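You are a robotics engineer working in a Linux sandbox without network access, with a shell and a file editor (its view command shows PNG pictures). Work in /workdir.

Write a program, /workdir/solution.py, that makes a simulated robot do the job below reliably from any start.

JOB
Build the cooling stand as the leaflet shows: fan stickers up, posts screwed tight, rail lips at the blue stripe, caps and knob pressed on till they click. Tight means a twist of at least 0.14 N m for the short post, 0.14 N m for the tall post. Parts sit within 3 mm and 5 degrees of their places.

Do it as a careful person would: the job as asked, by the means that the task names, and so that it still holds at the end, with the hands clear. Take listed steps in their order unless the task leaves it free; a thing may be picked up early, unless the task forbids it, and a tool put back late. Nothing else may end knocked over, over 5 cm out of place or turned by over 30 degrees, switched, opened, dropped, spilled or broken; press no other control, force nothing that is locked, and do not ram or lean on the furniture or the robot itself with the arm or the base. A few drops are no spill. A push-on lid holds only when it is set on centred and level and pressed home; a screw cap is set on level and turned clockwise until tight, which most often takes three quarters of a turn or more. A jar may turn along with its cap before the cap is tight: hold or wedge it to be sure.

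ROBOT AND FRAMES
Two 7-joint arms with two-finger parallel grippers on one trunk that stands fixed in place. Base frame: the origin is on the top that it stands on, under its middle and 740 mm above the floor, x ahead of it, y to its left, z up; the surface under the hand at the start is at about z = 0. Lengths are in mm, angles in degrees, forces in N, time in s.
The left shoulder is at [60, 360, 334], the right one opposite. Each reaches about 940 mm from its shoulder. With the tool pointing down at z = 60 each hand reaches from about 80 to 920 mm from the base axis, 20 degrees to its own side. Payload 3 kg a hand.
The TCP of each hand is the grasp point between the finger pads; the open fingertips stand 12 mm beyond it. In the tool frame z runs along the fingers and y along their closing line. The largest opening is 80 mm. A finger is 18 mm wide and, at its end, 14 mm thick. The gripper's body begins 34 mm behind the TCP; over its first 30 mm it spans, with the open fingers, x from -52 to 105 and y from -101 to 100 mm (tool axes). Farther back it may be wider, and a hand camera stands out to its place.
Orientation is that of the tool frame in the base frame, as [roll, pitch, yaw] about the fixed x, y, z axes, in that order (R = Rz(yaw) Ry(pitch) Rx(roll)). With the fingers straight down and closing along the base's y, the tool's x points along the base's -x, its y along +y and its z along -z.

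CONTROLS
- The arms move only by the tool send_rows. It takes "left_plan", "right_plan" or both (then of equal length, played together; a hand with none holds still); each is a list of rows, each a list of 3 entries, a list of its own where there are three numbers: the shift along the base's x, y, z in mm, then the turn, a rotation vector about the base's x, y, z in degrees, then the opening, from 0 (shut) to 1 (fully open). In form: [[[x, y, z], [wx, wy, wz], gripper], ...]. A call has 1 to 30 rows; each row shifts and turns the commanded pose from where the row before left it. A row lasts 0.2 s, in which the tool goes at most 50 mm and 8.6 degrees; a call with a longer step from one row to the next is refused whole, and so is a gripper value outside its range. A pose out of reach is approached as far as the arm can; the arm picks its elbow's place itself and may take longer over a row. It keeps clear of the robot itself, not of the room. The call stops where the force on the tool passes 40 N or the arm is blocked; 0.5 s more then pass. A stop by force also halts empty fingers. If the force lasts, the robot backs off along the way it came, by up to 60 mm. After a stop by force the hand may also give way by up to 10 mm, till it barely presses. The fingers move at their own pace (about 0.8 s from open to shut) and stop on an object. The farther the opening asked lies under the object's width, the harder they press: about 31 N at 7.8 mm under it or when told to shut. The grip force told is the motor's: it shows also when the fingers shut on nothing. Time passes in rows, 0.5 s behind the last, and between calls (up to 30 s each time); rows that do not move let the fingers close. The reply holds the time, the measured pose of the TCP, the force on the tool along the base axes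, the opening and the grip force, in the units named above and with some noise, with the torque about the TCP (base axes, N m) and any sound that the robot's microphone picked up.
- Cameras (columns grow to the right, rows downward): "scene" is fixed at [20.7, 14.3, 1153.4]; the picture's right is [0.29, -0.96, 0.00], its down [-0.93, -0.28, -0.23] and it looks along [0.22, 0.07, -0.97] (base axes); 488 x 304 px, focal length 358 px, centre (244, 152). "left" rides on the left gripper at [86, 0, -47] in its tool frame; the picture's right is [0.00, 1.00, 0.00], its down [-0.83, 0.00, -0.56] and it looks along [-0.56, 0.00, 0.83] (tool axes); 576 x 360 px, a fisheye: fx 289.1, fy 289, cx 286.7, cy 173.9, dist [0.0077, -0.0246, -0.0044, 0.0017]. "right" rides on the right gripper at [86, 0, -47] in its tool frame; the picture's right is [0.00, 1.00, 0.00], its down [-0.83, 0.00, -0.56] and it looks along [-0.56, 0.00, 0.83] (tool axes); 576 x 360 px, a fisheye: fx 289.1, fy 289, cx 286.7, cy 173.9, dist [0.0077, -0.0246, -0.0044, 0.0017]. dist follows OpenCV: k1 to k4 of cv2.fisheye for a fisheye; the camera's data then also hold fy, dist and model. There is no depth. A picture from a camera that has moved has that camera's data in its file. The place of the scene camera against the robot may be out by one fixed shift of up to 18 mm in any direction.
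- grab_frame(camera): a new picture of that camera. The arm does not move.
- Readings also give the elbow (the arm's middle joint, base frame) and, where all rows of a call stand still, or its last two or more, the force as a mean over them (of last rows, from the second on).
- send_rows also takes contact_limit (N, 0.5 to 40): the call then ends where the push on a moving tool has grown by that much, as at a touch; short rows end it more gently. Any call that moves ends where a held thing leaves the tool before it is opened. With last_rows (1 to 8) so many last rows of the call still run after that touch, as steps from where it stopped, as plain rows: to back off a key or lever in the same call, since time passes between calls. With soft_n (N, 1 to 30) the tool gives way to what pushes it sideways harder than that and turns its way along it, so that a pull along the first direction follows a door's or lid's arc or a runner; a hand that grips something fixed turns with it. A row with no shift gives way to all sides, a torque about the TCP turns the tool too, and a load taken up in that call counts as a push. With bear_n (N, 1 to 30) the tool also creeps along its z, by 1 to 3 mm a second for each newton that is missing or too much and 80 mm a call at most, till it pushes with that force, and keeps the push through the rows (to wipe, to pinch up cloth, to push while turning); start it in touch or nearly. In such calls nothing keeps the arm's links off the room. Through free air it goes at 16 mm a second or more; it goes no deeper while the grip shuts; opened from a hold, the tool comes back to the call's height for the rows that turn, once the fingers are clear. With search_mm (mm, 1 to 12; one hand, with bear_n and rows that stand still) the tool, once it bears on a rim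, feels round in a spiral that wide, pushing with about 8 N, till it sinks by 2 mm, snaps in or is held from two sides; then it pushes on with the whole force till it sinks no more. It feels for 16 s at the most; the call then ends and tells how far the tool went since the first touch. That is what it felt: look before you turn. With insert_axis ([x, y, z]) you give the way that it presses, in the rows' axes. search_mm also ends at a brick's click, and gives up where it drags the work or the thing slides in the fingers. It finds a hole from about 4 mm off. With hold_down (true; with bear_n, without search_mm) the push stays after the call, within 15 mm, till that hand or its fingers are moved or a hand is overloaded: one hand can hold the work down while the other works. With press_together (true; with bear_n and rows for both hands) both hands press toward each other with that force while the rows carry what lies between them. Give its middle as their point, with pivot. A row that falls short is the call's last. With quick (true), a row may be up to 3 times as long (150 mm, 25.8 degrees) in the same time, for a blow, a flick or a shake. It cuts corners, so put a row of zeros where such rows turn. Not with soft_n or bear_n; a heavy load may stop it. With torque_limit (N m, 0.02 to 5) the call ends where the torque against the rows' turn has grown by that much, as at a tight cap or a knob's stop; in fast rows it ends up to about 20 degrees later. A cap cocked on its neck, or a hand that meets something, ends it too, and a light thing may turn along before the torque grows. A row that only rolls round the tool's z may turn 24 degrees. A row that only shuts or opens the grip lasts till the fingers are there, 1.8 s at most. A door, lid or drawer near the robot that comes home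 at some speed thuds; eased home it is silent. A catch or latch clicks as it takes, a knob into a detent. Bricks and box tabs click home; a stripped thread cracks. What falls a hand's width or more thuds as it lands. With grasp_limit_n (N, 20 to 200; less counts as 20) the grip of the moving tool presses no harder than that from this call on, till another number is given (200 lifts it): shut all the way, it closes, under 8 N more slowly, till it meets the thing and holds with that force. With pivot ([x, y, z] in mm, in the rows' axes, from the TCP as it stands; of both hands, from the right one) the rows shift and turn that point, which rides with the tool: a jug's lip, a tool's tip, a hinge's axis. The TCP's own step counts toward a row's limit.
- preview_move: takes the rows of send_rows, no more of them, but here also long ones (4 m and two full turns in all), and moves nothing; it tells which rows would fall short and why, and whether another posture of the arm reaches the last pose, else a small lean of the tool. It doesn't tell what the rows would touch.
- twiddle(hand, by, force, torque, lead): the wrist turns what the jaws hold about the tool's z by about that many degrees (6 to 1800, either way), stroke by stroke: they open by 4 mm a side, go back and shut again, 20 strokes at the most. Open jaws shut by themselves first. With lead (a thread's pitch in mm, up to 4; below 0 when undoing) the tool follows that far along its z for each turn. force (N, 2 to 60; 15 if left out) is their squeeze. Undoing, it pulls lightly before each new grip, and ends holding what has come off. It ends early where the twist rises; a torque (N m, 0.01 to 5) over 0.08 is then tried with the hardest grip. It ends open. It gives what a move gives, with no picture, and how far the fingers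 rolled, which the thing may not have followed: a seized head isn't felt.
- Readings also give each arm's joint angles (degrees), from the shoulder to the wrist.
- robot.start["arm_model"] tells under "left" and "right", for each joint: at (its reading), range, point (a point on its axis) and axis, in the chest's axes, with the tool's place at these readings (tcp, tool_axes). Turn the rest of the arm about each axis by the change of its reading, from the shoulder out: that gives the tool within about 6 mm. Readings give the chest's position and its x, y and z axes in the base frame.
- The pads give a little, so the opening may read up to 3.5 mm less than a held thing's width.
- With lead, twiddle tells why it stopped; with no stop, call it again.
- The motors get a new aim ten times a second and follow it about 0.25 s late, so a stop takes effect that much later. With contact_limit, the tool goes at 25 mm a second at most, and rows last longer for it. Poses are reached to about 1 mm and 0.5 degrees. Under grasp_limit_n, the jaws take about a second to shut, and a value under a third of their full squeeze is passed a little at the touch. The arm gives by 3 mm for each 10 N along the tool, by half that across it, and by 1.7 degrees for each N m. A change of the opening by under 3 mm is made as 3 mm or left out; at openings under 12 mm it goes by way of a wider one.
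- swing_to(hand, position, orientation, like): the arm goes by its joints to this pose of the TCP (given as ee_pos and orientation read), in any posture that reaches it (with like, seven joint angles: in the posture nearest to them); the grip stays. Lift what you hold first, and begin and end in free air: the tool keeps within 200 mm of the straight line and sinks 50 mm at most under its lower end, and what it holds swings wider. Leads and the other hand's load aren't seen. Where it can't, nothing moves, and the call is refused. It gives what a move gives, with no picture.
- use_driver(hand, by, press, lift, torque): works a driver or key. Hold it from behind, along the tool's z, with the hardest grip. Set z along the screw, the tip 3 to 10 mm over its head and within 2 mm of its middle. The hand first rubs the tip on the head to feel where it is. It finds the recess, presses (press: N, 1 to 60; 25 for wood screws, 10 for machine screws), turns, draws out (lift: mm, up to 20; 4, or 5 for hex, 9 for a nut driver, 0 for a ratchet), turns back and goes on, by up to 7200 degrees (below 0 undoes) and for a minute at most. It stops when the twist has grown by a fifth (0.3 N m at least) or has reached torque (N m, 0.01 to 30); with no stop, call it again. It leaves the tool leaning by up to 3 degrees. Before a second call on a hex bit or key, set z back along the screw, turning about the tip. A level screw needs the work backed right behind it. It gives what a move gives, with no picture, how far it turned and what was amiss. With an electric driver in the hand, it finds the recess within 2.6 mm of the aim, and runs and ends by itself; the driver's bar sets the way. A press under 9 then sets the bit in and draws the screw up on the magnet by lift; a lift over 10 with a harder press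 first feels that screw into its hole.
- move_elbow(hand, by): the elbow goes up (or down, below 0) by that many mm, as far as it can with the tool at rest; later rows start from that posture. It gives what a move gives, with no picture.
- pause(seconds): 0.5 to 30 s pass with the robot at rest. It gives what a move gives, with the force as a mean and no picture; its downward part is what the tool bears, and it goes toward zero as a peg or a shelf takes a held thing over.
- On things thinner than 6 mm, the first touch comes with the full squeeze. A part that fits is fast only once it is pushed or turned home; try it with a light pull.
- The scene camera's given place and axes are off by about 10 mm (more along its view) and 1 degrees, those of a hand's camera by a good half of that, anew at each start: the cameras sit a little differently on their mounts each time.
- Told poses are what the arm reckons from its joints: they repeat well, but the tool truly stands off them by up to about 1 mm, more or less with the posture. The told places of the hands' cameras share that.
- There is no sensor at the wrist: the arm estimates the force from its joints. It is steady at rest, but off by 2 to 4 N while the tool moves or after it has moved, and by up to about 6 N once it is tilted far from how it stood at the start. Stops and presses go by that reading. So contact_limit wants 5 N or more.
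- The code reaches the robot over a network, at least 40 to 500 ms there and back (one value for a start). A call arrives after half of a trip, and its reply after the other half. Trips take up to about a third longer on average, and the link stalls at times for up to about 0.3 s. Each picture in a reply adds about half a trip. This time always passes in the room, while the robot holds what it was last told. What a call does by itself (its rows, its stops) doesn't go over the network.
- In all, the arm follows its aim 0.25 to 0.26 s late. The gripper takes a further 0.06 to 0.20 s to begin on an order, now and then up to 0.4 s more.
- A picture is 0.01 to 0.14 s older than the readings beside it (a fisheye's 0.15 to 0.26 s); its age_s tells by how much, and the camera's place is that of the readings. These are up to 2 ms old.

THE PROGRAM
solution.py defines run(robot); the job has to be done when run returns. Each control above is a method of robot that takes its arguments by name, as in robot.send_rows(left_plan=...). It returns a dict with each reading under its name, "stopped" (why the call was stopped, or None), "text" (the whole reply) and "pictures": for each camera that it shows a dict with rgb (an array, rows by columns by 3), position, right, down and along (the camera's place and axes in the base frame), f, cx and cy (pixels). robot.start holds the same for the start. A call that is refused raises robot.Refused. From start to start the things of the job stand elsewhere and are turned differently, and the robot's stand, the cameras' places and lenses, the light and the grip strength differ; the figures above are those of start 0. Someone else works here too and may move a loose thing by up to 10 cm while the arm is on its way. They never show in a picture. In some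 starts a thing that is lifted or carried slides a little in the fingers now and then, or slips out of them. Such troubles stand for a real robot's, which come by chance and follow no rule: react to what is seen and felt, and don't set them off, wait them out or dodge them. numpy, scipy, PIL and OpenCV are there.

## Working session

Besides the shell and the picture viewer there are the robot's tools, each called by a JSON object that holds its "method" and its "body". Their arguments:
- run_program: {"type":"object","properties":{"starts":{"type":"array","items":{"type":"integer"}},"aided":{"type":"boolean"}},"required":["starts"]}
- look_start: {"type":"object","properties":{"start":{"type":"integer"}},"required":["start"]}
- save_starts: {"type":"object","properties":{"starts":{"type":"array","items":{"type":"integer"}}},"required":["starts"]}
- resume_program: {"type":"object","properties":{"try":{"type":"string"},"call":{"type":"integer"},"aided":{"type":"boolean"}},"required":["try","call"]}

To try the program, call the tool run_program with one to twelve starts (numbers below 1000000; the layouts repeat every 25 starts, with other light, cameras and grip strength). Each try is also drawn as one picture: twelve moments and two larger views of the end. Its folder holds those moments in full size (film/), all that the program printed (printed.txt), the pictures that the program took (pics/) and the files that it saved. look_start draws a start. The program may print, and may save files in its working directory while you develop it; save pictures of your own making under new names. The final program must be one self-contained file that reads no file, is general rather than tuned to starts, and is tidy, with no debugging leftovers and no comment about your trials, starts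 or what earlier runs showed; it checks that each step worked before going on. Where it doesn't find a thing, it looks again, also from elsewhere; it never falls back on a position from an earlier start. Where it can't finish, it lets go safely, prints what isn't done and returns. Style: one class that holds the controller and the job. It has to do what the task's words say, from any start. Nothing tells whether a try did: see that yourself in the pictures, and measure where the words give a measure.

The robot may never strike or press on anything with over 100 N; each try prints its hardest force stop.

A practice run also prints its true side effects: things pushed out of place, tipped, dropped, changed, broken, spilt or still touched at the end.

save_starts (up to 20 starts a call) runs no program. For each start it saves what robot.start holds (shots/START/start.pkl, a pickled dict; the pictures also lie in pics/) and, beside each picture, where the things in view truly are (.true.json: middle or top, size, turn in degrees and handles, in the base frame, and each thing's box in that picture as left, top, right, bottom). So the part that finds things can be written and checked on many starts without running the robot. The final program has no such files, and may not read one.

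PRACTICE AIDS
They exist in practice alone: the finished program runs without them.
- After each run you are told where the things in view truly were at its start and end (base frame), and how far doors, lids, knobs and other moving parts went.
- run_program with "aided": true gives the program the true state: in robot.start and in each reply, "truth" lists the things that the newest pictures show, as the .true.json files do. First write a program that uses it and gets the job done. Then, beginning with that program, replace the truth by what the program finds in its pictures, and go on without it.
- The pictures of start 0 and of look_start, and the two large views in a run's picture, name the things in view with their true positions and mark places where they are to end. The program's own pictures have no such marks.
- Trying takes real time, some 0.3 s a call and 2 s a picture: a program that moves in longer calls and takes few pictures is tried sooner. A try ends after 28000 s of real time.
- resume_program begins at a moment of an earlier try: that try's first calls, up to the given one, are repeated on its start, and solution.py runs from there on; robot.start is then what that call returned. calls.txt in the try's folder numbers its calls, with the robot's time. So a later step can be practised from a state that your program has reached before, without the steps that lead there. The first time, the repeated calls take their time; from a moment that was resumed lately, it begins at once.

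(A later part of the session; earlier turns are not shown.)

```bash
cd /workdir && cat src/a_geometry.py src/b_parts.py
```

```text
"""Builds the laptop cooling stand in the leaflet's order: fans, guards, caps, knob, posts, rails.

Lengths are in mm and angles in degrees. A pose is a 4 x 4 matrix. A solid is (pose, half size, round): a box, or a
cylinder about its own z. A part's frame lies in the middle of its underside, as it sits in the finished stand.
"""
import heapq
import itertools
from types import SimpleNamespace as Record

import cv2
import numpy as np
from numpy.linalg import inv, norm
from scipy.optimize import least_squares
from scipy.spatial.distance import cdist
from scipy.spatial.transform import Rotation

HANDS = ('left', 'right')
OTHER = {'left': 'right', 'right': 'left'}
STILL = [(np.zeros(3), np.zeros(3))]


# ---------------------------------------------------------------------------------------------------- geometry

def turn(axis, degrees):
    """Rotation matrices about a named axis, one for each angle."""
    angle = np.radians(np.asarray(degrees, float))
    i, j, k = np.roll([0, 1, 2], -'xyz'.index(axis))
    matrix = np.zeros(angle.shape + (3, 3))
    matrix[..., i, i] = 1
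    matrix[..., j, j] = matrix[..., k, k] = np.cos(angle)
    matrix[..., k, j] = np.sin(angle)
    matrix[..., j, k] = -np.sin(angle)
    return matrix


def frame(origin=(0, 0, 0), yaw=0, pitch=0, roll=0):
    pose = np.eye(4)
    pose[:3, :3] = turn('z', yaw) @ turn('y', pitch) @ turn('x', roll)
    pose[:3, 3] = origin
    return pose


def tool_frame(origin, yaw, tilt=0):
    """A tool pose with the fingers down. At yaw 0 its camera looks along +x; a positive tilt raises the camera."""
    return frame(origin, yaw, tilt + 180)


def carry(pose, points):
    return np.asarray(points, float) @ pose[:3, :3].T + pose[:3, 3]


def nudged(pose, shift, spin=(0, 0, 0)):
    """The pose shifted along the base axes and turned about its own origin by a rotation vector."""
    result = pose.copy()
    result[:3, :3] = cv2.Rodrigues(np.radians(spin))[0] @ pose[:3, :3]
    result[:3, 3] += shift
    return result


def raised(pose, height):
    return nudged(pose, (0, 0, height))


def backed(tool, length):
    """The tool pose drawn back as steeply as it can without moving along its closing line."""
    way = np.array([0, 0, 1]) - tool[2, 1] * tool[:3, 1]
    return nudged(tool, length * way / norm(way))


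def difference(start, end):
    """The shift and the rotation vector that lead from one pose to another."""
    return end[:3, 3] - start[:3, 3], Rotation.from_matrix(end[:3, :3] @ start[:3, :3].T).as_rotvec(degrees=True)


def heading(vector):
    return np.degrees(np.arctan2(vector[1], vector[0]))


def box(length, width, bottom, top, x=0, y=0):
    return frame((x, y, (bottom + top) / 2)), np.array([length, width, top - bottom]) / 2, False


def rod(diameter, bottom, top, x=0, y=0):
    return box(diameter, diameter, bottom, top, x, y)[:2] + (True,)


def placed(solids, pose):
    return [(pose @ own, half, is_round) for own, half, is_round in solids]


def in_solids(solids, points):
    """The points in each solid's own frame, and the solids' half sizes."""
    poses = np.array([solid[0] for solid in solids])
    axes = poses[:, :3, :3].transpose(1, 0, 2).reshape(3, -1)
    local = (points @ axes).reshape(points.shape[:-1] + (len(solids), 3))
    return local - np.einsum('ni,nij->nj', poses[:, :3, 3], poses[:, :3, :3]), np.array([solid[1] for solid in solids])


def distance(solids, points):
    """Signed distance from each point to the nearest solid."""
    if not solids:
        return np.full(points.shape[:-1], np.inf)
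    local, half = in_solids(solids, points)
    is_round = np.array([solid[2] for solid in solids])
    x, y, z = np.moveaxis(np.abs(local), -1, 0)
    a, c = np.where(is_round, np.sqrt(x * x + y * y), x) - half[:, 0], z - half[:, 2]
    b = np.where(is_round, -np.inf, y - half[:, 1])
    outside = np.sqrt(np.maximum(a, 0) ** 2 + np.maximum(b, 0) ** 2 + np.maximum(c, 0) ** 2)
    return (outside + np.minimum(np.maximum(np.maximum(a, b), c), 0)).min(-1)


def hidden(solids, eye, points, margin=0.0):
    """Which of the points the solids, grown by the margin, hide from the eye."""
    if not solids or not len(points):
        return np.zeros(len(points), bool)
    local, half = in_solids(solids, points)
    start, half = in_solids(solids, eye)[0], half + margin
    way = local - start + 1e-9
    is_round = np.array([solid[2] for solid in solids])
    near, far = (-np.sign(way) * half - start) / way, (np.sign(way) * half - start) / way
    a, b = (way[..., :2] ** 2).sum(-1), (way[..., :2] * start[:, :2]).sum(-1)
    square = b * b - a * ((start[:, :2] ** 2).sum(-1) - half[:, 0] ** 2)
    root = np.sign(square) * np.sqrt(np.abs(square))
    enter = np.where(is_round, (-b - root) / a, np.maximum(near[..., 0], near[..., 1]))
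    leave = np.where(is_round, (-b + root) / a, np.minimum(far[..., 0], far[..., 1]))
    enter, leave = np.maximum(enter, near[..., 2]), np.minimum(leave, far[..., 2])
    return (np.maximum(enter, 0) < np.minimum(leave, 1)).any(-1)


def corners(solid):
    """Points whose convex hull is the solid."""
    pose, half, is_round = solid
    angle = np.radians(np.arange(0, 360, 18))
    ring = np.c_[np.cos(angle), np.sin(angle)] if is_round else np.array([(1, 1), (-1, 1), (-1, -1), (1, -1)])
    return carry(pose, np.vstack([np.c_[ring, np.full(len(ring), side)] for side in (-1, 1)]) * half)


def spheres(*rows):
    """Rows of (xs, ys, zs, radius), each spread over all its combinations, as an array of x, y, z, radius."""
    return np.array([spot for row in rows for spot in itertools.product(*map(np.atleast_1d, row))], float)


# ---------------------------------------------------------------------------------------------------- the robot

SHOULDER = np.array([60.0, -360.0, 334.0])          # of the right arm; the left arm is its mirror image
MIRROR = np.array([1.0, -1.0, 1.0])
LINK_TWIST = (0, -90, 90, 90, -90, 90, 90)
LINK_OFFSET = np.array([[0, 0, 0], [0, 0, 0], [0, -316, 0], [82.5, 0, 0], [-82.5, 384, 0], [0, 0, 0], [88, 0, 0]])
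JOINT_SIGN, JOINT_ZERO = np.array([1, 1, 1, -1, 1, -1, 1]), np.array([0, 0, 0, 0, 0, 180, 45])
TOOL_LENGTH, TOOL_TURN = 207, turn('z', 135)
HOME = np.array([0.0, -35.0, 0.0, 140.0, 0.0, 75.0, 0.0])
WAITING = np.array([25.0, -12.0, 0.0, 152.0, 0.0, 40.0])
LINK_SPHERES = (
    spheres((0, (-80, -30), 0, 58)),
    spheres((0, 0, (30, 80), 58), (0, (-70, -130, -190), 0, 60)),
    spheres((0, 0, -70, 60), (82, (20, 60), 0, 56)),
    spheres((0, 0, (20, 60), 56), (-82, (60, 110), 0, 58)),
    spheres((0, 0, -220, 55), (0, 52, -175, 45), (0, 85, (-125, -70), 36), (0, (30, 80), 0, 52)),
    spheres((0, 0, 9, 52), (88, (-20, 35), 0, 50)))
ARM_RADII = np.concatenate([link[:, 3] for link in LINK_SPHERES])
ARM_LINKS = np.concatenate([np.full(len(link), i) for i, link in enumerate(LINK_SPHERES)])
HAND_BODY = spheres(((-13, 13), np.linspace(-95, 95, 14), -41, 11), (0, np.linspace(-78, 78, 6), (-64, -88), 31),
                    (92, 0, -66, 22), (55, 0, -83, 14), (-47, (-11, 11), (-51, -76), 8),
                    (0, 0, (-135, -170), 49), (0, (-68, 68), -130, 28))
CAMERA_STAND = [rod(102, 0, 58), rod(60, 0, 90), box(190, 60, 82, 101, -26),
                (frame((-4, 0, 100), 0, -10) @ frame((0, 0, 450)), np.array([20, 20, 450.0]), True)]
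ARM_BASE = {hand: [box(166, 190, 0, 30, -11, y), box(154, 150, 0, 140, -17, y), rod(150, 0, 145, 60, y),
                   rod(122, 0, 395, 60, y)] for hand, y in zip(HANDS, (360, -360))}
BASE_COLUMNS = [rod(150, 0, 145, 60, y) for y in (360, -360)]


def link_turn(index, angle):
    return turn('x', LINK_TWIST[index]) @ turn('z', angle)


def arm_frames(hand, joints):
    """Origins and axes of the seven links and of the tool, for one posture or many."""
    angles = np.asarray(joints) * JOINT_SIGN + JOINT_ZERO
    origin, axes, links = SHOULDER + np.zeros(angles.shape[:-1] + (3,)), np.eye(3), []
    for i in range(7):
        origin, axes = origin + axes @ LINK_OFFSET[i], axes @ link_turn(i, angles[..., i])
        links.append((origin, axes))
    side = MIRROR if hand == 'left' else np.ones(3)
    links.append((origin + axes[..., 2] * TOOL_LENGTH, axes @ TOOL_TURN * side))
    return [(origin * side, axes * side[:, None]) for origin, axes in links]


def tool_pose(hand, joints):
    pose = np.eye(4)
    pose[:3, 3], pose[:3, :3] = arm_frames(hand, joints)[-1]
    return pose


def on_link(link, points):
    origin, axes = link
    return points[:, :3] @ np.swapaxes(axes, -1, -2) + origin[..., None, :]


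def arm_points(links):
    return np.concatenate([on_link(link, shape) for link, shape in zip(links, LINK_SPHERES)], axis=-2)


def arm_spheres(hand, joints):
    """Middles and radii of spheres that cover an arm and its open hand."""
    links, shape = arm_frames(hand, joints), np.vstack([HAND_BODY, spheres((0, (-40, 40), -10, 28))])
    return np.vstack([arm_points(links), on_link(links[-1], shape)]), np.r_[ARM_RADII, shape[:, 3]]


def parked(hand, spot):
    """A posture in which an arm leaves the most room for the other one to work at a spot."""
    away = spot[:2] * (MIRROR[:2] if hand == 'left' else 1) - SHOULDER[:2]
    if norm(away) > 340:
        return np.array([-15.0 if hand == 'left' else 0.0, -55, 0, 120, 0, 90, 0])
    bearing = 15 * np.round(heading(away) / 15)
    if hand == 'left' and bearing > 50:
        return np.array([bearing - 180, -10, 0, 110, 0, 80, 0])
    return np.array([np.clip(bearing, -15, 45 if hand == 'left' else 15), -65, 0, 110, 0, 90, 0])


def sphere_gap(points, radii, others, other_radii):
    """The least gap between each set of spheres and one other set."""
    gaps = cdist(points.reshape(-1, 3), others) - other_radii
    return (gaps.min(1).reshape(points.shape[:-1]) - radii).min(-1)


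def finger_points(opening):
    """Small spheres over both fingers."""
    one = spheres(((-9, 0, 9), (0, 7, 14), (12, 3), 1), ((-9, 9), (0, 15), -6, 1), ((-6, 6), 19, (-17, -27), 8))
    one[:, 1] += opening / 2
    return np.vstack([one, one * [1, -1, 1, 1]])


def finger_solids(opening):
    """What the hand hides from its own camera."""
    return [box(46, 206, -110, -33)] + [solid for side in (-1, 1) for solid in (
        box(18, 15, -8, 12, 0, side * (opening / 2 + 7.5)), box(22, 20, -22, -4, 0, side * (opening / 2 + 15)),
        box(22, 16, -34, -20, 0, side * (opening / 2 + 20)))]


def postures(hand, pose, limits, step=4.0):
    """The joint angles that give a tool pose, for a spread of angles of the last joint."""
    side = MIRROR if hand == 'left' else np.ones(3)
    tcp, axes = pose[:3, 3] * side, pose[:3, :3] * side * side[:, None]
    in_plane = heading(tcp - SHOULDER) - heading(axes[:, 1]) + 90
    last = np.arange(limits[6, 0] + (in_plane - limits[6, 0]) % step, limits[6, 1], step) + JOINT_ZERO[6]
    a7, branch = np.tile(last, 2), np.repeat([1, -1], len(last))
    link6 = axes @ TOOL_TURN.T @ link_turn(6, a7).transpose(0, 2, 1)
    wrist = tcp - TOOL_LENGTH * axes[:, 2] - link6 @ LINK_OFFSET[6] - SHOULDER
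    upper, fore = np.hypot(316, 82.5), np.hypot(384, 82.5)
    with np.errstate(invalid='ignore'):
        elbow = np.arccos((upper ** 2 + fore ** 2 - (wrist ** 2).sum(1)) / (2 * upper * fore))
        a4 = np.degrees(elbow + np.arctan2(316, 82.5) + np.arctan2(384, 82.5)) - 360
        in4 = np.array([82.5, 0, 316]) @ link_turn(3, a4) + LINK_OFFSET[4]
        in6 = np.einsum('ni,nij->nj', wrist, link6)
        a6 = np.degrees(np.arctan2(in6[:, 0], in6[:, 1]) + branch * np.arccos(in4[:, 1] / norm(in6[:, :2], axis=1)))
    link5 = link6 @ link_turn(5, a6).transpose(0, 2, 1)
    in5 = np.einsum('ni,nij->nj', wrist, link5) * np.sign(in4[:, :1])
    a5 = np.degrees(np.arctan2(-in5[:, 1], in5[:, 0]))
    link3 = link5 @ (link_turn(3, a4) @ link_turn(4, a5)).transpose(0, 2, 1)
    found = []
    for s in (1, -1):
        a1, a3 = np.arctan2(s * link3[:, 1, 2], s * link3[:, 0, 2]), np.arctan2(s * link3[:, 2, 1], -s * link3[:, 2, 0])
        shoulder = np.degrees([a1, s * np.arccos(np.clip(link3[:, 2, 2], -1, 1)), a3])
        found.append((np.c_[shoulder.T, a4, a5, a6 % 360, a7] - JOINT_ZERO) * JOINT_SIGN)
    found = np.vstack(found)
    return found[((found > limits[:, 0] + 3) & (found < limits[:, 1] - 3)).all(1)]


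# ---------------------------------------------------------------------------------------------------- the parts

BEVEL = np.array([0.11, 0.11, 0.27])                # by this much the outline of a round part falls short of its size


def outline(solid):
    """Samples of a solid's edges: rows of point, direction and the normals of the two faces that meet there."""
    pose, half, is_round = solid
    if is_round:
        half = half - BEVEL
        angle = np.radians(np.arange(0, 361, 6 if half[0] > 4 else 15))
        ring = half[0] * np.c_[np.cos(angle), np.sin(angle), 0 * angle]
    else:
        ring = np.array([(1, 1, 0), (-1, 1, 0), (-1, -1, 0), (1, -1, 0), (1, 1, 0)]) * half
    up = np.array([0, 0, 1.0])
    faces = np.cross(np.diff(ring, axis=0), up)
    rows = []
    for i, face in enumerate(faces):
        rows += [segment(ring[i] + side * half[2] * up, ring[i + 1] + side * half[2] * up, side * up, face)
                 for side in (-1, 1)]
        rows.append(segment(ring[i] - half[2] * up, ring[i] + half[2] * up, faces[i - 1], face, 1.5))
    rows = np.concatenate(rows) @ pose[:3, :3].T
    rows[:, 0] += pose[:3, 3]
    return rows


def segment(start, end, face=(0, 0, 1), other=(0, 0, 0), spacing=3.0):
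    """Edge samples along a line. Without a second face it is a mark, seen wherever its face is."""
    start, way = np.array(start, float), np.subtract(end, start)
    count = int(np.ceil(norm(way) / spacing))
    return np.array([(start + way * (i + 0.5) / count, way / norm(way), face, other) for i in range(count)], float)


def path(points, face=(0, 0, 1)):
    return np.concatenate([segment(start, end, face) for start, end in zip(points, points[1:])])


def circle(radius, x, y, z, up=1):
    """Edge samples round a hole or a mark in a face that looks up or down."""
    angle = np.linspace(0, 2 * np.pi, int(12 + 2 * radius), endpoint=False)
    return np.array([((x + radius * np.cos(a), y + radius * np.sin(a), z), (-np.sin(a), np.cos(a), 0), (0, 0, up),
                      (0, 0, 0)) for a in angle])


def inside(solid):
    """Points spread through a solid."""
    pose, half, is_round = solid
    spots = np.array(list(itertools.product(*[np.linspace(-0.6, 0.6, int(np.clip(size / 3, 3, 7))) for size in half])))
    return carry(pose, spots * half)


def model(colours, solids, marks=(), alike=360, hold=14):
    """A kind of part. It looks alike after a turn by `alike` degrees; `hold` is the TCP's height in a grip from above."""
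    edges = [outline(solid) for solid in solids]
    owner = np.concatenate([np.full(len(rows), i) for i, rows in enumerate(edges)]
                           + [np.zeros(len(rows), int) for rows in marks])
    return Record(colours=colours.split(), solids=solids, body=np.vstack([inside(solid) for solid in solids]), edges=np.concatenate(edges + list(marks)), owner=owner,
                  hull=np.vstack([corners(solid) for solid in solids]), size=2 * solids[0][1], round=solids[0][2],
                  turns=np.arange(0, 360, alike), hold=hold)


def corner_holes(z, up=1):
    return [circle(2.5, x, y, z, up) for x in (-20, 20) for y in (-20, 20)]


def rail_holes(z, up=1):
    return [circle(4.75, x, 0, z, up) for x in (-STUD_X, STUD_X)]


def post(colour, length):
    return model(colour, [rod(25, 0, length), rod(7.5, length, length + 9)], [circle(3.15, 0, 0, 0, -1)], 15, length - 5)


PLATE_TOP, PIN_TOP, STUD_TOP, SHAFT_TOP = 24, 54, 34, 37
FAN_X, STUD_X, STUD_Y = (-75, 0, 75), 128, 72
PINS = [(x + side * 20, side * 20) for x in FAN_X for side in (-1, 1)]
STUDS = [(x, y) for y in (-STUD_Y, STUD_Y) for x in (-STUD_X, STUD_X)]
STRIPE = [(-100, -93, 24), (100, -93, 24), (100, -85, 24), (-100, -85, 24), (-100, -93, 24)]
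RIM = [(-149.6, -94.6, 23.8), (149.6, -94.6, 23.8), (149.6, 94.6, 23.8), (-149.6, 94.6, 23.8), (-149.6, -94.6, 23.8)]
MODELS = {
    'plate': model('grey', [box(300, 190, 18, PLATE_TOP)], [circle(22, x, 0, 24) for x in FAN_X] + [path(STRIPE), path(RIM)]),
    'fan': model('black orange', [box(50, 50, 0, 15)],
                 [circle(9, 0, 0, 15), circle(23, 0, 0, 15)] + corner_holes(15) + corner_holes(0, -1), 90),
    'guard': model('grey', [box(50, 50, 0, 8)], [circle(22.5, 0, 0, 8)] + corner_holes(8) + corner_holes(0, -1), 90),
    'cap': model('red', [rod(12, 0, 13)], alike=15),
    'knob': model('orange', [rod(20, 0, 16)], alike=15),
    'short post': post('blue', 42),
    'tall post': post('black', 66),
    'lipped rail': model('blue', [box(290, 24, 0, 14), box(36, 4, 14, 28, -90, -10), box(36, 4, 14, 28, 90, -10)],
                         rail_holes(14)),
    'plain rail': model('black', [box(290, 24, 0, 14)], rail_holes(14), 180),
}
PLATE_PARTS = ([rod(4, PLATE_TOP, PIN_TOP, *spot) for spot in PINS] + [rod(6, PLATE_TOP, SHAFT_TOP, STUD_X, 0)]
               + [rod(6, PLATE_TOP, STUD_TOP, *spot) for spot in STUDS])
LEAFLET_BULK = [(frame(roll=60) @ frame((0, 153, -30)), np.array([215, 157, 35.0]), False), box(430, 125, 0, 220, 0, 160)]
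FINGER_ROOM, HOVER = 5, 60
TILTS = ((0,), (15, -15), (30, -30), (45,), (55, -32))
FLIPS = ((-32, 58), (50, -40), (-25, 48))           # tilts of the hand that turn a part onto its next face
STROKE = range(15, 121, 15)
TIGHT, STEPS, DOWN = 0.14, 40, [0, 0, -1]


def seats():
    """The places on the plate in the leaflet's order, each with the height of what the part is threaded onto."""
    rows = ([('fan', (x, 0, 24), PIN_TOP) for x in FAN_X] + [('guard', (x, 0, 39), PIN_TOP) for x in FAN_X]
            + [('cap', (x, y, 47), PIN_TOP) for x, y in PINS] + [('knob', (STUD_X, 0, 25.5), SHAFT_TOP)]
            + [('short post' if y < 0 else 'tall post', (x, y, 24), STUD_TOP) for x, y in STUDS]
            + [('lipped rail', (0, -STUD_Y, 66), 75), ('plain rail', (0, STUD_Y, 90), 99)])
    return [Record(kind=kind, pose=frame(spot), depth=top - spot[2], lift=max(top, PIN_TOP) - spot[2] + 30,
                   proud=6.5 if 'post' in kind else 3.5 if kind in ('cap', 'knob') else 2.5,
                   screwed='post' in kind, pressed=kind in ('cap', 'knob'), part=None, done=False)
            for kind, spot, top in rows]


def resting_poses(kind):
    """For each way in which a part may lie, its poses at all headings, with its middle over the origin."""
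    model = MODELS[kind]
    step = 2 if model.size[0] > 100 else 15
    groups = [[frame(yaw=yaw) for yaw in range(0, min(360 // len(model.turns), 180), step)]]
    if 'post' in kind:
        groups.append([frame(yaw=yaw, pitch=90) for yaw in range(0, 360, step)])
    return [[nudged(pose, -middle(model, pose)) for pose in poses] for poses in groups]


def upright(pose):
    return pose[2, 2] > 0.9


def middle(model, pose):
    return (pose @ model.solids[0][0])[:3, 3]


def resting(model, pose, floor=0.0):
    """The pose lowered onto a level surface."""
    return raised(pose, floor + 0.3 - carry(pose, model.hull)[:, 2].min())


def footing(model, pose):
    """The direction in the part's frame that points up once it has toppled to rest, and how near it is to a tipping point."""
    up = pose[2, :3]
    axes = np.array([up * [1, 1, 0] + 1e-9, up * [0, 0, 1] + 1e-9]) if model.round else np.diag(up + 1e-9)
    loads = norm(axes / model.size, axis=1)
    best, second = np.argsort(-loads)[:2]
    return axes[best] / norm(axes[best]), loads[second] / loads[best]


def settled(model, pose):
    """The pose in which the part comes to rest when it is let go on the table."""
    up = pose[:3, :3] @ footing(model, pose)[0]
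    axis = np.cross(up, (0, 0, 1))
    spin = axis * np.degrees(np.arctan2(norm(axis), up[2])) / (norm(axis) + 1e-12)
    level = nudged(pose, (0, 0, 0), spin)
    return resting(model, nudged(level, middle(model, pose) - middle(model, level)))


def headroom(tilt):
    """How high over a level surface the TCP of a tilted hand has to stay."""
    return np.interp(tilt, (-45, -32, -15, 0, 15, 45, 52, 60), (33.5, 17.3, 16, 14, 16, 17, 18.5, 24))


def tilt_of(tool):
    return np.degrees(np.arctan2(tool[2, 0], -tool[2, 2]))


def release_pose(rest, grip):
    """The part's pose when it is let go: at rest, unless the hand cannot come down that far."""
    tool = rest @ grip
    return raised(rest, max(headroom(tilt_of(tool)) - tool[2, 3], 0))


def span(model, grip):
    """How wide the part is between the fingers."""
    return np.ptp(carry(inv(grip), model.hull)[:, 1])


def grips(model, pose, tilt, after):
    """Tool poses in the part's frame that take it with one tilt to its faces and can set it down with another."""
    pose = settled(model, pose)
    hull, side, level = carry(pose, model.hull), np.sign(after - tilt), abs(pose[2, 2]) > 0.7
    centre, floor, top = middle(model, pose), hull[:, 2].min(), hull[:, 2].max()
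    height = floor + max(model.hold if upright(pose) else centre[2] - floor, headroom(tilt))
    if height - 14.5 > (centre[2] - 3 if model.round and not level else top - 5):
        return []
    if level:
        yaws, half = heading(pose[:, 0]) + np.arange(0, 360, 15 if model.round else 90), model.size[0] / 2
    else:
        yaws = heading(pose[:, 2]) + (np.array([90 + 90 * side]) if side else np.arange(0, 360, 90))
        half = model.size[2] / 2
    along = -side * np.clip(headroom(after) + 1 - half, 0, half - 1)
    if not side and tilt in TILTS[-1]:
        along = np.sign(tilt) * min(0.72 * min(half, model.size[0] / 2) + 1, 19)
    found = []
    for yaw in yaws:
        tool = tool_frame(np.r_[centre[:2], height] + along * turn('z', yaw)[:, 0], yaw, tilt)
        across = carry(inv(tool), hull)[:, 1]
        if np.ptp(across) < 76:
            found.append(inv(pose) @ tool @ frame((0, (across.min() + across.max()) / 2, 0)))
    return [grip for grip in found if not side or lands_well(model, grip, after)]


def lands_well(model, grip, tilt):
    """Whether a part that is let go from a tilted hand has only a little way to fall, and no doubt which way."""
    rest = resting(model, tool_frame((0, 0, 0), 0, tilt) @ inv(grip))
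    fall = release_pose(rest, grip)[2, 3] - rest[2, 3]
    return footing(model, rest)[1] < 0.5 and fall < 7 and middle(model, rest)[2] < 40
```

```bash
cd /workdir && cat src/c_pictures.py src/e_seeing.py
```

```text
# ---------------------------------------------------------------------------------------------------- pictures

MAP_CORNER, MAP_SIZE, MAP_STEP = np.array([-80.0, -900.0]), (420, 900), 2.0
SURVEY = {'left': ((220, 540), (450, 500), (450, 150), (220, 100)),
          'right': ((220, -430), (450, -430), (450, -80), (220, -80))}
SURVEY_SHIFTS = ((0, 0), (-60, 60), (40, -70), (-60, -70), (40, 60))
COLOURS = ('green', 'grey', 'black', 'red', 'orange', 'blue')


def viewpoint(target, yaw, tilt, away):
    """The tool pose from which the hand's camera looks at a target from some way off."""
    pose = tool_frame(target, yaw, tilt)
    return pose @ frame(-np.array([86, 0, -47]) - away * np.array([-0.56, 0, 0.83]))


def project(view, local):
    """Pixels of points that are given in the fisheye camera's own frame."""
    radius = np.hypot(local[..., 0], local[..., 1]) + 1e-9
    angle = np.arctan2(radius, local[..., 2])
    bent = angle * np.polyval([*view.dist[::-1], 1], angle * angle) / radius
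    return local[..., :2] * bent[..., None] * view.focal + view.centre


def in_picture(view, pixels, border=4):
    size = np.array(view.rgb.shape[1::-1])
    return ((pixels > border) & (pixels < size - border)).all(-1) & (norm(pixels - view.centre, axis=-1) < 290 - border)


def in_sight(view, points, blockers=()):
    """The pixels of points in the base frame, and which of them the camera sees."""
    pixels = project(view, carry(inv(view.camera), points))
    seen = in_picture(view, pixels)
    seen[seen] = ~hidden(view.blockers + list(blockers), view.camera[:3, 3], points[seen], 1.0)
    return pixels, seen


def sample(image, pixels, how=cv2.INTER_LINEAR):
    spots = pixels.reshape(len(pixels), -1, 2).astype(np.float32)
    return cv2.remap(image, spots, None, how).reshape(pixels.shape[:-1] + image.shape[2:])


def blurred(image, width):
    return cv2.GaussianBlur(image, (0, 0), width)


def ramp(values, zero, one):
    return np.clip((values - zero) / (one - zero), 0, 1)


def tints(rgb, blur):
    """Greenness, warmth and lightness of each pixel. Shade changes only the last, sunlight hardly the first."""
    red, green, blue = np.moveaxis(np.log(blurred(rgb, blur) + 6), -1, 0)
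    return np.dstack([green - (red + blue) / 2, red - blue, (red + green + blue) / 3])


def table_tint(view):
    """The tints of the table in a picture that shows mostly table."""
    pixels, seen = in_sight(view, np.array(list(itertools.product(range(0, 700, 12), range(-540, 560, 12), [0.0]))))
    values = sample(tints(view.rgb, 2), pixels[seen])
    return np.median(values[values[:, 0] > np.percentile(values[:, 0], 45)], axis=0)


def colour_maps(rgb, table):
    """How much each pixel belongs to each of the COLOURS, judged against the table."""
    greenness, warmth, light = np.moveaxis(tints(rgb, 0.9) - table.astype(np.float32), -1, 0)
    plain = ramp(warmth, -0.55, -0.3) * ramp(warmth, 0.75, 0.45)
    green = plain * ramp(greenness, -0.065, -0.03)
    weight = (blurred(green, 1.5) > 0.8) + np.float32(1e-3)
    shade = light - blurred(light * weight, 15) / blurred(weight, 15)
    neutral, dark = plain * ramp(greenness, -0.32, -0.22), ramp(shade, -0.25, -0.55)
    black = neutral * np.maximum(dark * (1 - green), ramp(shade, -0.7, -1.0))
    return dict(green=np.maximum(green - black, 0), grey=neutral * (1 - green) * (1 - dark), black=black,
                red=ramp(greenness, -0.2, -0.34) * ramp(warmth, 0.15, 0.4), blue=ramp(warmth, -0.3, -0.65),
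                orange=ramp(greenness, -0.28, -0.16) * ramp(warmth, 0.7, 1.0))


def top_view(views, height):
    """The colours of a level plane on the map's grid, drawn from the views that look down on it most steeply."""
    grid = np.full(MAP_SIZE + (3,), float(height))
    grid[..., :2] = MAP_CORNER + MAP_STEP * np.moveaxis(np.indices(MAP_SIZE), 0, -1)
    total, colours = np.full(MAP_SIZE, 1e-6, np.float32), dict.fromkeys(COLOURS, 0)
    for view in views:
        coarse = grid[1::3, 1::3].reshape(-1, 3)
        ray = view.camera[:3, 3] - coarse
        weight = in_sight(view, coarse)[1] * ramp(ray[:, 2] / norm(ray, axis=1), 0.4, 1) ** 4 * 400 / norm(ray, axis=1)
        weight = cv2.erode(weight.reshape(MAP_SIZE[0] // 3, -1).astype(np.float32), None)
        weight, pixels = cv2.resize(weight, MAP_SIZE[::-1]), project(view, carry(inv(view.camera), grid))
        total += weight
        colours = {name: colours[name] + weight * sample(view.colours[name], pixels) for name in COLOURS}
    return {name: colours[name] / (total + 1e-3) for name in COLOURS}


def cover(solids, grown=0, corner=MAP_CORNER, size=MAP_SIZE):
    """A map of the ground that the solids cover."""
    mask = np.ones(size, np.uint8)
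    for solid in solids:
        cells = (corners(solid)[:, :2] - corner) / MAP_STEP
        cv2.fillConvexPoly(mask, cv2.convexHull(np.int32(16 * cells[:, ::-1])), 0, shift=4)
    return (cv2.distanceTransform(mask, cv2.DIST_L2, 3) * MAP_STEP <= grown).astype(np.float32)


def stencil(solids, pose, grown=0):
    """The same as a small map round the origin."""
    half = int(max(np.abs(corners(solid)[:, :2]).max() for solid in placed(solids, pose)) / MAP_STEP) + 14
    return cover(placed(solids, pose), grown, -half * MAP_STEP, (2 * half + 1,) * 2)


def mean_under(colour, mask):
    return cv2.filter2D(colour, -1, mask / mask.sum(), borderType=cv2.BORDER_CONSTANT)


def best_places(poses, match, count, apart):
    """The best few places for any of the poses, as (score, pose). match(pose) rates every cell of the map."""
    scores = np.array([match(pose) for pose in poses])
    best, places = scores.max(0), []
    for _ in range(count):
        cell = np.unravel_index(best.argmax(), MAP_SIZE)
        pose = nudged(poses[scores[(..., *cell)].argmax()], (*MAP_CORNER + MAP_STEP * np.array(cell), 0))
        places.append((float(best[cell]), pose))
        cv2.circle(best, (int(cell[1]), int(cell[0])), int(apart / MAP_STEP), -1, -1)
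    return places


def altered(pose, x, pivot=None):
    """The pose moved by three shifts and three turns, along the axes of a pivot frame or else of its own."""
    pivot = pose if pivot is None else pivot
    return pivot @ nudged(np.eye(4), x[:3], x[3:6]) @ inv(pivot) @ pose


def seen_edges(view, camera, model, pose, blockers):
    """The model's edge samples that the camera sees as outline or marks."""
    edges, eye = model.edges, carry(inv(pose), camera[:3, 3])
    facing = np.einsum('nkj,nj->nk', edges[:, 2:], eye - edges[:, 0]) > 0
    shown = facing[:, 0] != facing[:, 1]
    for i, solid in enumerate(model.solids):
        others = shown & (model.owner != i)
        shown[others] = ~hidden([solid], eye, edges[others, 0], 0.3)
    edges = edges[shown]
    edges = edges[in_picture(view, project(view, carry(inv(camera) @ pose, edges[:, 0])))]
    return edges[~hidden(view.blockers + list(blockers), camera[:3, 3], carry(pose, edges[:, 0]), 1.0)]


def edge_pixels(view, relative, edges):
    """Where the edge samples lie in the picture, and which way they run there."""
    pixels = project(view, carry(relative, edges[:, 0]))
    along = project(view, carry(relative, edges[:, 0] + 0.1 * edges[:, 1])) - pixels
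    return pixels, along / (norm(along, axis=1, keepdims=True) + 1e-9)


def find_edges(view, relative, edges, reach):
    """Looks across each edge sample for a step in the picture. Gives its pixel, the way across, and if it was found."""
    pixels, along = edge_pixels(view, relative, edges)
    across = along[:, ::-1] * [1, -1]
    steps = np.arange(-reach - 1.5, reach + 1.6, 0.5)
    spots = (pixels[:, None, None] + steps[:, None, None] * across[:, None, None]
             + np.array([-1.5, -0.5, 0.5, 1.5])[:, None] * along[:, None, None])
    strip = sample(view.rgb, spots, cv2.INTER_CUBIC).mean(2)
    slope, steps = norm(strip[:, 3:] - strip[:, :-3], axis=2), steps[:-3] + 0.75
    peaks = (slope[:, 1:-1] >= slope[:, :-2]) & (slope[:, 1:-1] >= slope[:, 2:])
    best = (slope[:, 1:-1] * peaks * np.exp(-0.5 * (steps[1:-1] / reach) ** 2)).argmax(1)
    rows = np.arange(len(edges))
    before, top, after = (slope[rows, best + k] for k in range(3))
    offset = steps[best + 1] + np.clip(0.25 * (before - after) / (before - 2 * top + after - 1e-9), -0.5, 0.5)
    return pixels + offset[:, None] * across, across, peaks[rows, best] & (top > 7)


def gradients(rgb):
    """The products xx, xy and yy of the picture's gradient, summed over its channels."""
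    dx, dy = (cv2.Sobel(blurred(rgb, 0.7), -1, *order) / 8 for order in ((1, 0), (0, 1)))
    return np.dstack([(dx * dx).sum(2), (dx * dy).sum(2), (dy * dy).sum(2)])


def vote(views, model, scene, spread, blockers):
    """Rough numbers for fit_edges, by trial: those that lay the model's edges on the sharpest steps."""
    x, chance = np.zeros(len(spread)), np.random.default_rng(0)
    for width in (1, 0.35, 0.12):
        moves = np.vstack([0 * x, chance.normal(0, width, (1500, len(x)))])
        votes = [np.zeros((1, len(moves)))]
        for view in views:
            camera, pose = scene(x, view)
            edges = seen_edges(view, camera, model, pose, blockers)
            edges = edges[::1 + len(edges) // 200]
            if not len(edges):
                continue
            pixels, along = edge_pixels(view, inv(camera) @ pose, edges)
            slopes = np.stack([100 * (project(view, carry(np.linalg.solve(*scene(x + step / 100, view)), edges[:, 0]))
                                      - pixels) for step in np.diag(spread)], axis=1)
            blur = np.clip(0.15 * width * np.sqrt((slopes ** 2).sum((1, 2)).mean()), 0.3, 4)
            products = sample(blurred(view.gradients, blur), pixels[:, None] + moves @ slopes)
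            u, v = along.T
            across, lengthwise = (np.sqrt(np.abs(products @ weights.T[..., None]))[..., 0] for weights in (
                np.array([v * v, -2 * u * v, u * u]), np.array([u * u, 2 * u * v, v * v])))
            strength = np.maximum(across - 0.7 * lengthwise, 0)
            votes.append(strength / (strength + 3))
        away = ((x / np.maximum(spread, 1e-9) + moves) ** 2).sum(1)
        x = x + moves[(np.vstack(votes).mean(0) - 0.003 * away).argmax()] * spread
    return x


def fit_edges(views, model, scene, spread, blockers=(), reaches=None):
    """Finds the numbers x for which the model's edges fall on those of the pictures.

    scene(x, view) gives the poses of the camera and of the model, and spread how far each number may be from zero.
    The fit starts from a vote, or else from zero with the given reaches in pixels.
    The result holds x, how unsure each number is, the share of the edges in view that matched, and their count.
    """
    def misses(values):
        return np.concatenate([((project(view, carry(np.linalg.solve(*scene(values, view)), points)) - pixels)
                                * across).sum(1) for view, points, pixels, across in matches])

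    spread = np.asarray(spread, float)
    free = np.diag(spread)[spread > 0]
    x = 0 * spread if reaches else vote(views, model, scene, spread, blockers)
    for reach in reaches or (3, 2, 2):
        matches, count = [], 0
        for view in views:
            camera, pose = scene(x, view)
            edges = seen_edges(view, camera, model, pose, blockers)
            if len(edges):
                pixels, across, found = find_edges(view, inv(camera) @ pose, edges, reach)
                matches.append((view, edges[found, 0], pixels[found], across[found]))
                count += len(edges)
        if not count:
            return Record(x=0 * x, doubt=spread, share=0.0, count=0)
        miss = misses(x)
        slopes = np.stack([(misses(x + 0.01 * step) - miss) / 0.01 for step in free], axis=1)
        here, move, scale = x[spread > 0] / spread[spread > 0], np.zeros(len(free)), max(reach / 4, 0.4)
        for softness in (3, 2, 1.5, 1, 1, 1):
            weights = 1 / (1 + ((miss + slopes @ move) / (softness * scale)) ** 2) / (3 * scale) ** 2
            certainty = slopes.T @ (slopes * weights[:, None]) + np.eye(len(free))
            move = -np.linalg.solve(certainty, slopes.T @ (weights * miss) + here)
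        x = x + move @ free
    return Record(x=x, doubt=np.sqrt(np.diag(inv(certainty))) @ free, share=(np.abs(misses(x)) < 1).sum() / count,
                  count=count)


def filled(views, model, pose, blockers=()):
    """The share of the model's body in view that shows its colours."""
    values = []
    for view in views:
        pixels, seen = in_sight(view, carry(pose, model.body), blockers)
        if seen.any():
            values.append(sum(sample(view.colours[name], pixels[seen]) for name in model.colours))
    return float(np.minimum(np.concatenate(values), 1).mean()) if values else 0.0


def planar(model, pose, doubt):
    """The spread for a part that has only been shifted and turned on what it lies on."""
    spin = 0 if model.round and abs(pose[2, 2]) > 0.9 else np.degrees(doubt / max(model.size.max() / 2, 15))
    return doubt, doubt, 0, 0, 0, spin


def fit_pose(views, model, pose, spread, pivot=None, blockers=()):
    """Fits a model near a pose; the spread is along the pivot's axes, by default those of the base at its middle."""
    pivot = frame(middle(model, pose)) if pivot is None else pivot
    fit = fit_edges(views, model, lambda x, view: (view.camera, altered(pose, x, pivot)), spread, blockers)
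    fit.pose = altered(pose, fit.x, pivot)
    fit.filled = filled(views, model, fit.pose, blockers)
    fit.score = fit.share * fit.filled
    return fit



    # ------------------------------------------------------------------------------------------ finding things

    def look(self, hand):
        """A picture from a hand's camera at rest, with the camera's pose and what stands in its way."""
        self.send(hand, STILL)
        picture = self.robot.grab_frame(camera=hand)['pictures'][hand]
        told = frame(picture['position'])
        told[:3, :3] = np.array([picture['right'], picture['down'], picture['along']]).T
        tool = told @ inv(self.lens.setdefault(hand, inv(self.pose(hand)) @ told))
        blockers = placed(finger_solids(self.opening(hand)), tool) + CAMERA_STAND + ARM_BASE['left'] + ARM_BASE['right']
        for arm in HANDS:
            points = arm_points(arm_frames(arm, self.joints(arm)))
            blockers += [rod(2 * r, z - r, z + r, x, y) for (x, y, z), r in zip(points, ARM_RADII) if z < told[2, 3]]
        blockers += placed([box(150, 206, -110, 12, 30)], self.pose(OTHER[hand]))
        view = Record(rgb=picture['rgb'].astype(np.float32), focal=np.array([picture['f'], picture['fy']]),
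                      centre=np.array([picture['cx'], picture['cy']]), dist=list(picture['dist']), told=told,
                      camera=told @ self.mount.get(hand, np.eye(4)), tool=tool, blockers=blockers)
        if hand not in self.tint:
            self.tint[hand] = table_tint(view)
        view.colours, view.gradients = colour_maps(view.rgb, self.tint[hand]), gradients(view.rgb)
        return view

    def look_at(self, hand, target, yaws, tilt, away):
        """A list with one picture of the target, or with none if the arm cannot get there."""
        return [self.look(hand)] if self.visit(hand, [viewpoint(target, yaw, tilt, away) for yaw in yaws]) else []

    def find_plate(self, views):
        """The plate is a grey slab with table round it and a blue stripe along one side."""
        colours, plate = top_view(views, PLATE_TOP), MODELS['plate']
        seated = [solid for seat in self.seats if seat.part for solid in placed(seat.part.model.solids, seat.pose)]

        def match(pose):
            inside = stencil(plate.solids, pose)
            rim = stencil(plate.solids, pose, 24) - stencil(plate.solids, pose, 6)
            stripe = stencil([box(200, 14, 0, 1, 0, -89)], pose)
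            return (mean_under(colours['green'], rim) + mean_under(colours['grey'] + colours['black'], inside)
                    + 0.5 * mean_under(colours['blue'], stripe))

        score, pose = best_places([frame(yaw=yaw) for yaw in range(0, 360, 4)], match, 1, 0)[0]
        if score < 1.3:
            raise Trouble('the plate was not found')
        return max((fit_pose(views, plate, way, (4, 4, 0, 0, 0, 1.5), blockers=placed(seated, way))
                    for way in (pose, pose @ frame(yaw=180))), key=lambda fit: fit.share).pose

    def calibrate(self, hand, views):
        """Works out how the hand's camera really sits on its mount, from pictures of the plate from several sides."""
        plate, spread = MODELS['plate'], np.array([10, 10, 0, 0, 0, 3, 6, 6, 8, 1, 1, 1.0])
        start, side = self.find_plate(views), 1 if hand == 'right' else -1
        self.place_plate(start)
        for yaw, tilt, away in ((0, 0, 230), (60, 25, 260), (120, 0, 230), (180, 0, 230), (-60, 0, 230)):
            views = views + self.look_at(hand, carry(start, (0, 0, PLATE_TOP)), side * yaw + np.array([0, -20, 20]),
                                         tilt, away)
        marks = []
        for view in views:
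            fit = fit_pose([view], plate, start, (12, 12, 6, 0.5, 0.5, 1.5))
            if fit.share > 0.45 and fit.count > 250:
                points = seen_edges(view, view.camera, plate, fit.pose, ())[::10, 0]
                marks.append((view, points, project(view, carry(inv(view.camera) @ fit.pose, points))))

        def scene(x, view):
            return altered(view.told, x[6:]), altered(start, x[:6])

        def misses(x):
            return np.concatenate([(project(view, carry(np.linalg.solve(*scene(x * spread, view)), points))
                                    - pixels).ravel() for view, points, pixels in marks] + [x])

        rough = least_squares(misses, 0 * spread, loss='cauchy', f_scale=2).x * spread
        fit = fit_edges(views, plate, lambda x, view: scene(rough + x, view), spread, reaches=(5, 4, 3, 2, 2))
        if fit.share < 0.55 or fit.doubt[6:9].max() > 1:
            raise Trouble(f'the {hand} camera could not be calibrated')
        self.mount[hand] = altered(np.eye(4), (rough + fit.x)[6:])
        for view in views:
            view.camera = view.told @ self.mount[hand]
        return views

    def place_plate(self, pose):
        """Notes where the plate is; what is seated on it goes with it."""
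        self.plate = pose
        for seat in self.seats:
            if seat.part:
                seat.part.pose = pose @ seat.end

    def find_furniture(self, views):
        """The leaflet's front edge, and the wall just beyond the table's right edge."""
        green = top_view(views, 0)['green']

        def match(pose):
            front, sheet = stencil([box(420, 24, 0, 1, 0, -14)], pose), stencil([box(420, 40, 0, 1, 0, 22)], pose)
            sides = stencil([box(26, 30, 0, 1, x, 10) for x in (-226, 226)], pose)
            return (mean_under(green, front) + mean_under(green, sides)) / 2 - mean_under(green, sheet)

        score, pose = best_places([frame(yaw=yaw) for yaw in range(-134, -45, 2)], match, 1, 0)[0]
        if score > 0.6:
            self.leaflet = pose
        table = MAP_CORNER[1] + MAP_STEP * np.flatnonzero(green[130:260].mean(0) > 0.6)
        self.edges = min(table[0], -540), max(table[-1], 540)

    def floor_under(self, spot):
        """The height of whatever a loose part would lie on there."""
        solids = self.things([part for part in self.parts if not part.seated])
        return max([0.0] + [pose[2, 3] + half[2] for pose, half, is_round in solids if half[0] > 14
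                            and distance([(pose, half, is_round)], np.array([[*spot[:2], pose[2, 3]]]))[0] < 0])

    def guesses(self, kind, colours, count):
        """Poses in which a part of this kind would explain a patch of colour that no known part explains."""
        model = MODELS[kind]
        known = [solid for part in self.parts if set(part.model.colours) & set(model.colours)
                 for solid in placed(part.model.solids, part.pose)]
        known += placed([box(440, 400, 0, 1, 0, 200)], self.leaflet) if self.leaflet is not None else []
        known += placed(MODELS['plate'].solids, self.plate) if 'grey' in model.colours else []
        table = box(820, self.edges[1] - self.edges[0], 0, 1, 340, np.mean(self.edges))
        colour = sum(colours[name] for name in model.colours) * cover([table]) * (1 - cover(known, 3))

        def match(pose):
            rim = stencil(model.solids, pose, 8) - stencil(model.solids, pose, 2)
            return mean_under(colour, stencil(model.solids, pose)) - mean_under(colour + colours['black'] / 4, rim)

        for poses in resting_poses(kind):
            for score, pose in best_places(poses, match, count, model.size.min() + 4):
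                centre = middle(model, pose)
                for floor in {self.floor_under(centre), 12 * (kind == 'guard')} if score > 0.2 else ():
                    yield resting(model, pose, floor)
                    if len(model.solids) > 1 and not (model.round and upright(pose)):
                        yield resting(model, altered(pose, (0, 0, 0, 0, 0, 180), frame(centre)), floor)

    def missing(self, kind):
        return sum(seat.kind == kind for seat in self.seats) - sum(part.kind == kind for part in self.parts)

    def find_parts(self, views):
        """Finds the parts that are not known, large ones first, so that small ones are not seen in them."""
        colours = top_view(views, 12)
        for kind in ('lipped rail', 'plain rail', 'fan', 'guard', 'tall post', 'short post', 'knob', 'cap'):
            model, wanted = MODELS[kind], self.missing(kind)
            fits = []
            for pose in self.guesses(kind, colours, wanted + 2) if wanted else ():
                near = sorted((view for view in views if in_sight(view, carry(pose, model.body))[1].mean() > 0.3),
                              key=lambda view: norm((view.camera - pose)[:3, 3]))[:4]
                fits.append(fit_pose(near, model, pose, planar(model, pose, 3), blockers=self.things()))
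            for fit in sorted(fits, key=lambda fit: -fit.score):
                others = [solid for part in self.parts for solid in placed(part.model.solids, part.pose)]
                if wanted and fit.score > 0.25 and distance(others, carry(fit.pose, model.body)).min() > 0:
                    self.parts.append(Record(kind=kind, model=model, pose=fit.pose, seated=False))
                    wanted -= 1
        raised_guards = [part.pose[:3, 3] for part in self.parts if part.kind == 'guard' and 6 < part.pose[2, 3] < 18]
        if len(raised_guards) > 1 and not self.clutter:
            one, other = max(itertools.combinations(raised_guards, 2), key=lambda pair: norm(pair[0] - pair[1]))
            self.clutter = placed([box(norm(one - other) + 110, 34, -12, 0)], frame((one + other) / 2, heading(one - other)))

    def survey(self):
        """Looks over the whole table with both hands and finds the plate, the furniture and the loose parts."""
        views, shift = [], SURVEY_SHIFTS[self.surveys % len(SURVEY_SHIFTS)]
        self.surveys += 1
        for hand in HANDS:
            self.grip(hand, 80)
            own = [view for spot in SURVEY[hand] for view in self.look_at(hand, (*np.add(spot, shift), 0), [0], 34, 420)]
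            views += own if hand in self.mount else self.calibrate(hand, own)
        self.place_plate(self.find_plate(views))
        self.find_furniture(views)
        self.find_parts(views)
        self.surveyed = True

    def look_round(self, spot):
        """Close pictures of a spot from above and from several sides."""
        views, sides = [], [(0, 34, 250), (0, -5, 220), (100, 0, 220), (180, 0, 220), (-100, 0, 220)]
        target = (*spot[:2], self.floor_under(spot) + 10)
        for hand in sorted(HANDS, key=lambda hand: self.pose(hand)[2, 3]):
            if len(views) < 4:
                self.grip(hand, 80)
                for side in list(sides):
                    yaw, tilt, away = side
                    own = self.look_at(hand, target, yaw + np.array([0, -30, 30]), tilt, away)
                    views, sides = views + own, [other for other in sides if not own or other != side]
        return views

    def seek(self, lost):
        """Looks closely for a part round the spot where it was last seen."""
        self.find_parts(self.look_round(lost.spot))
```

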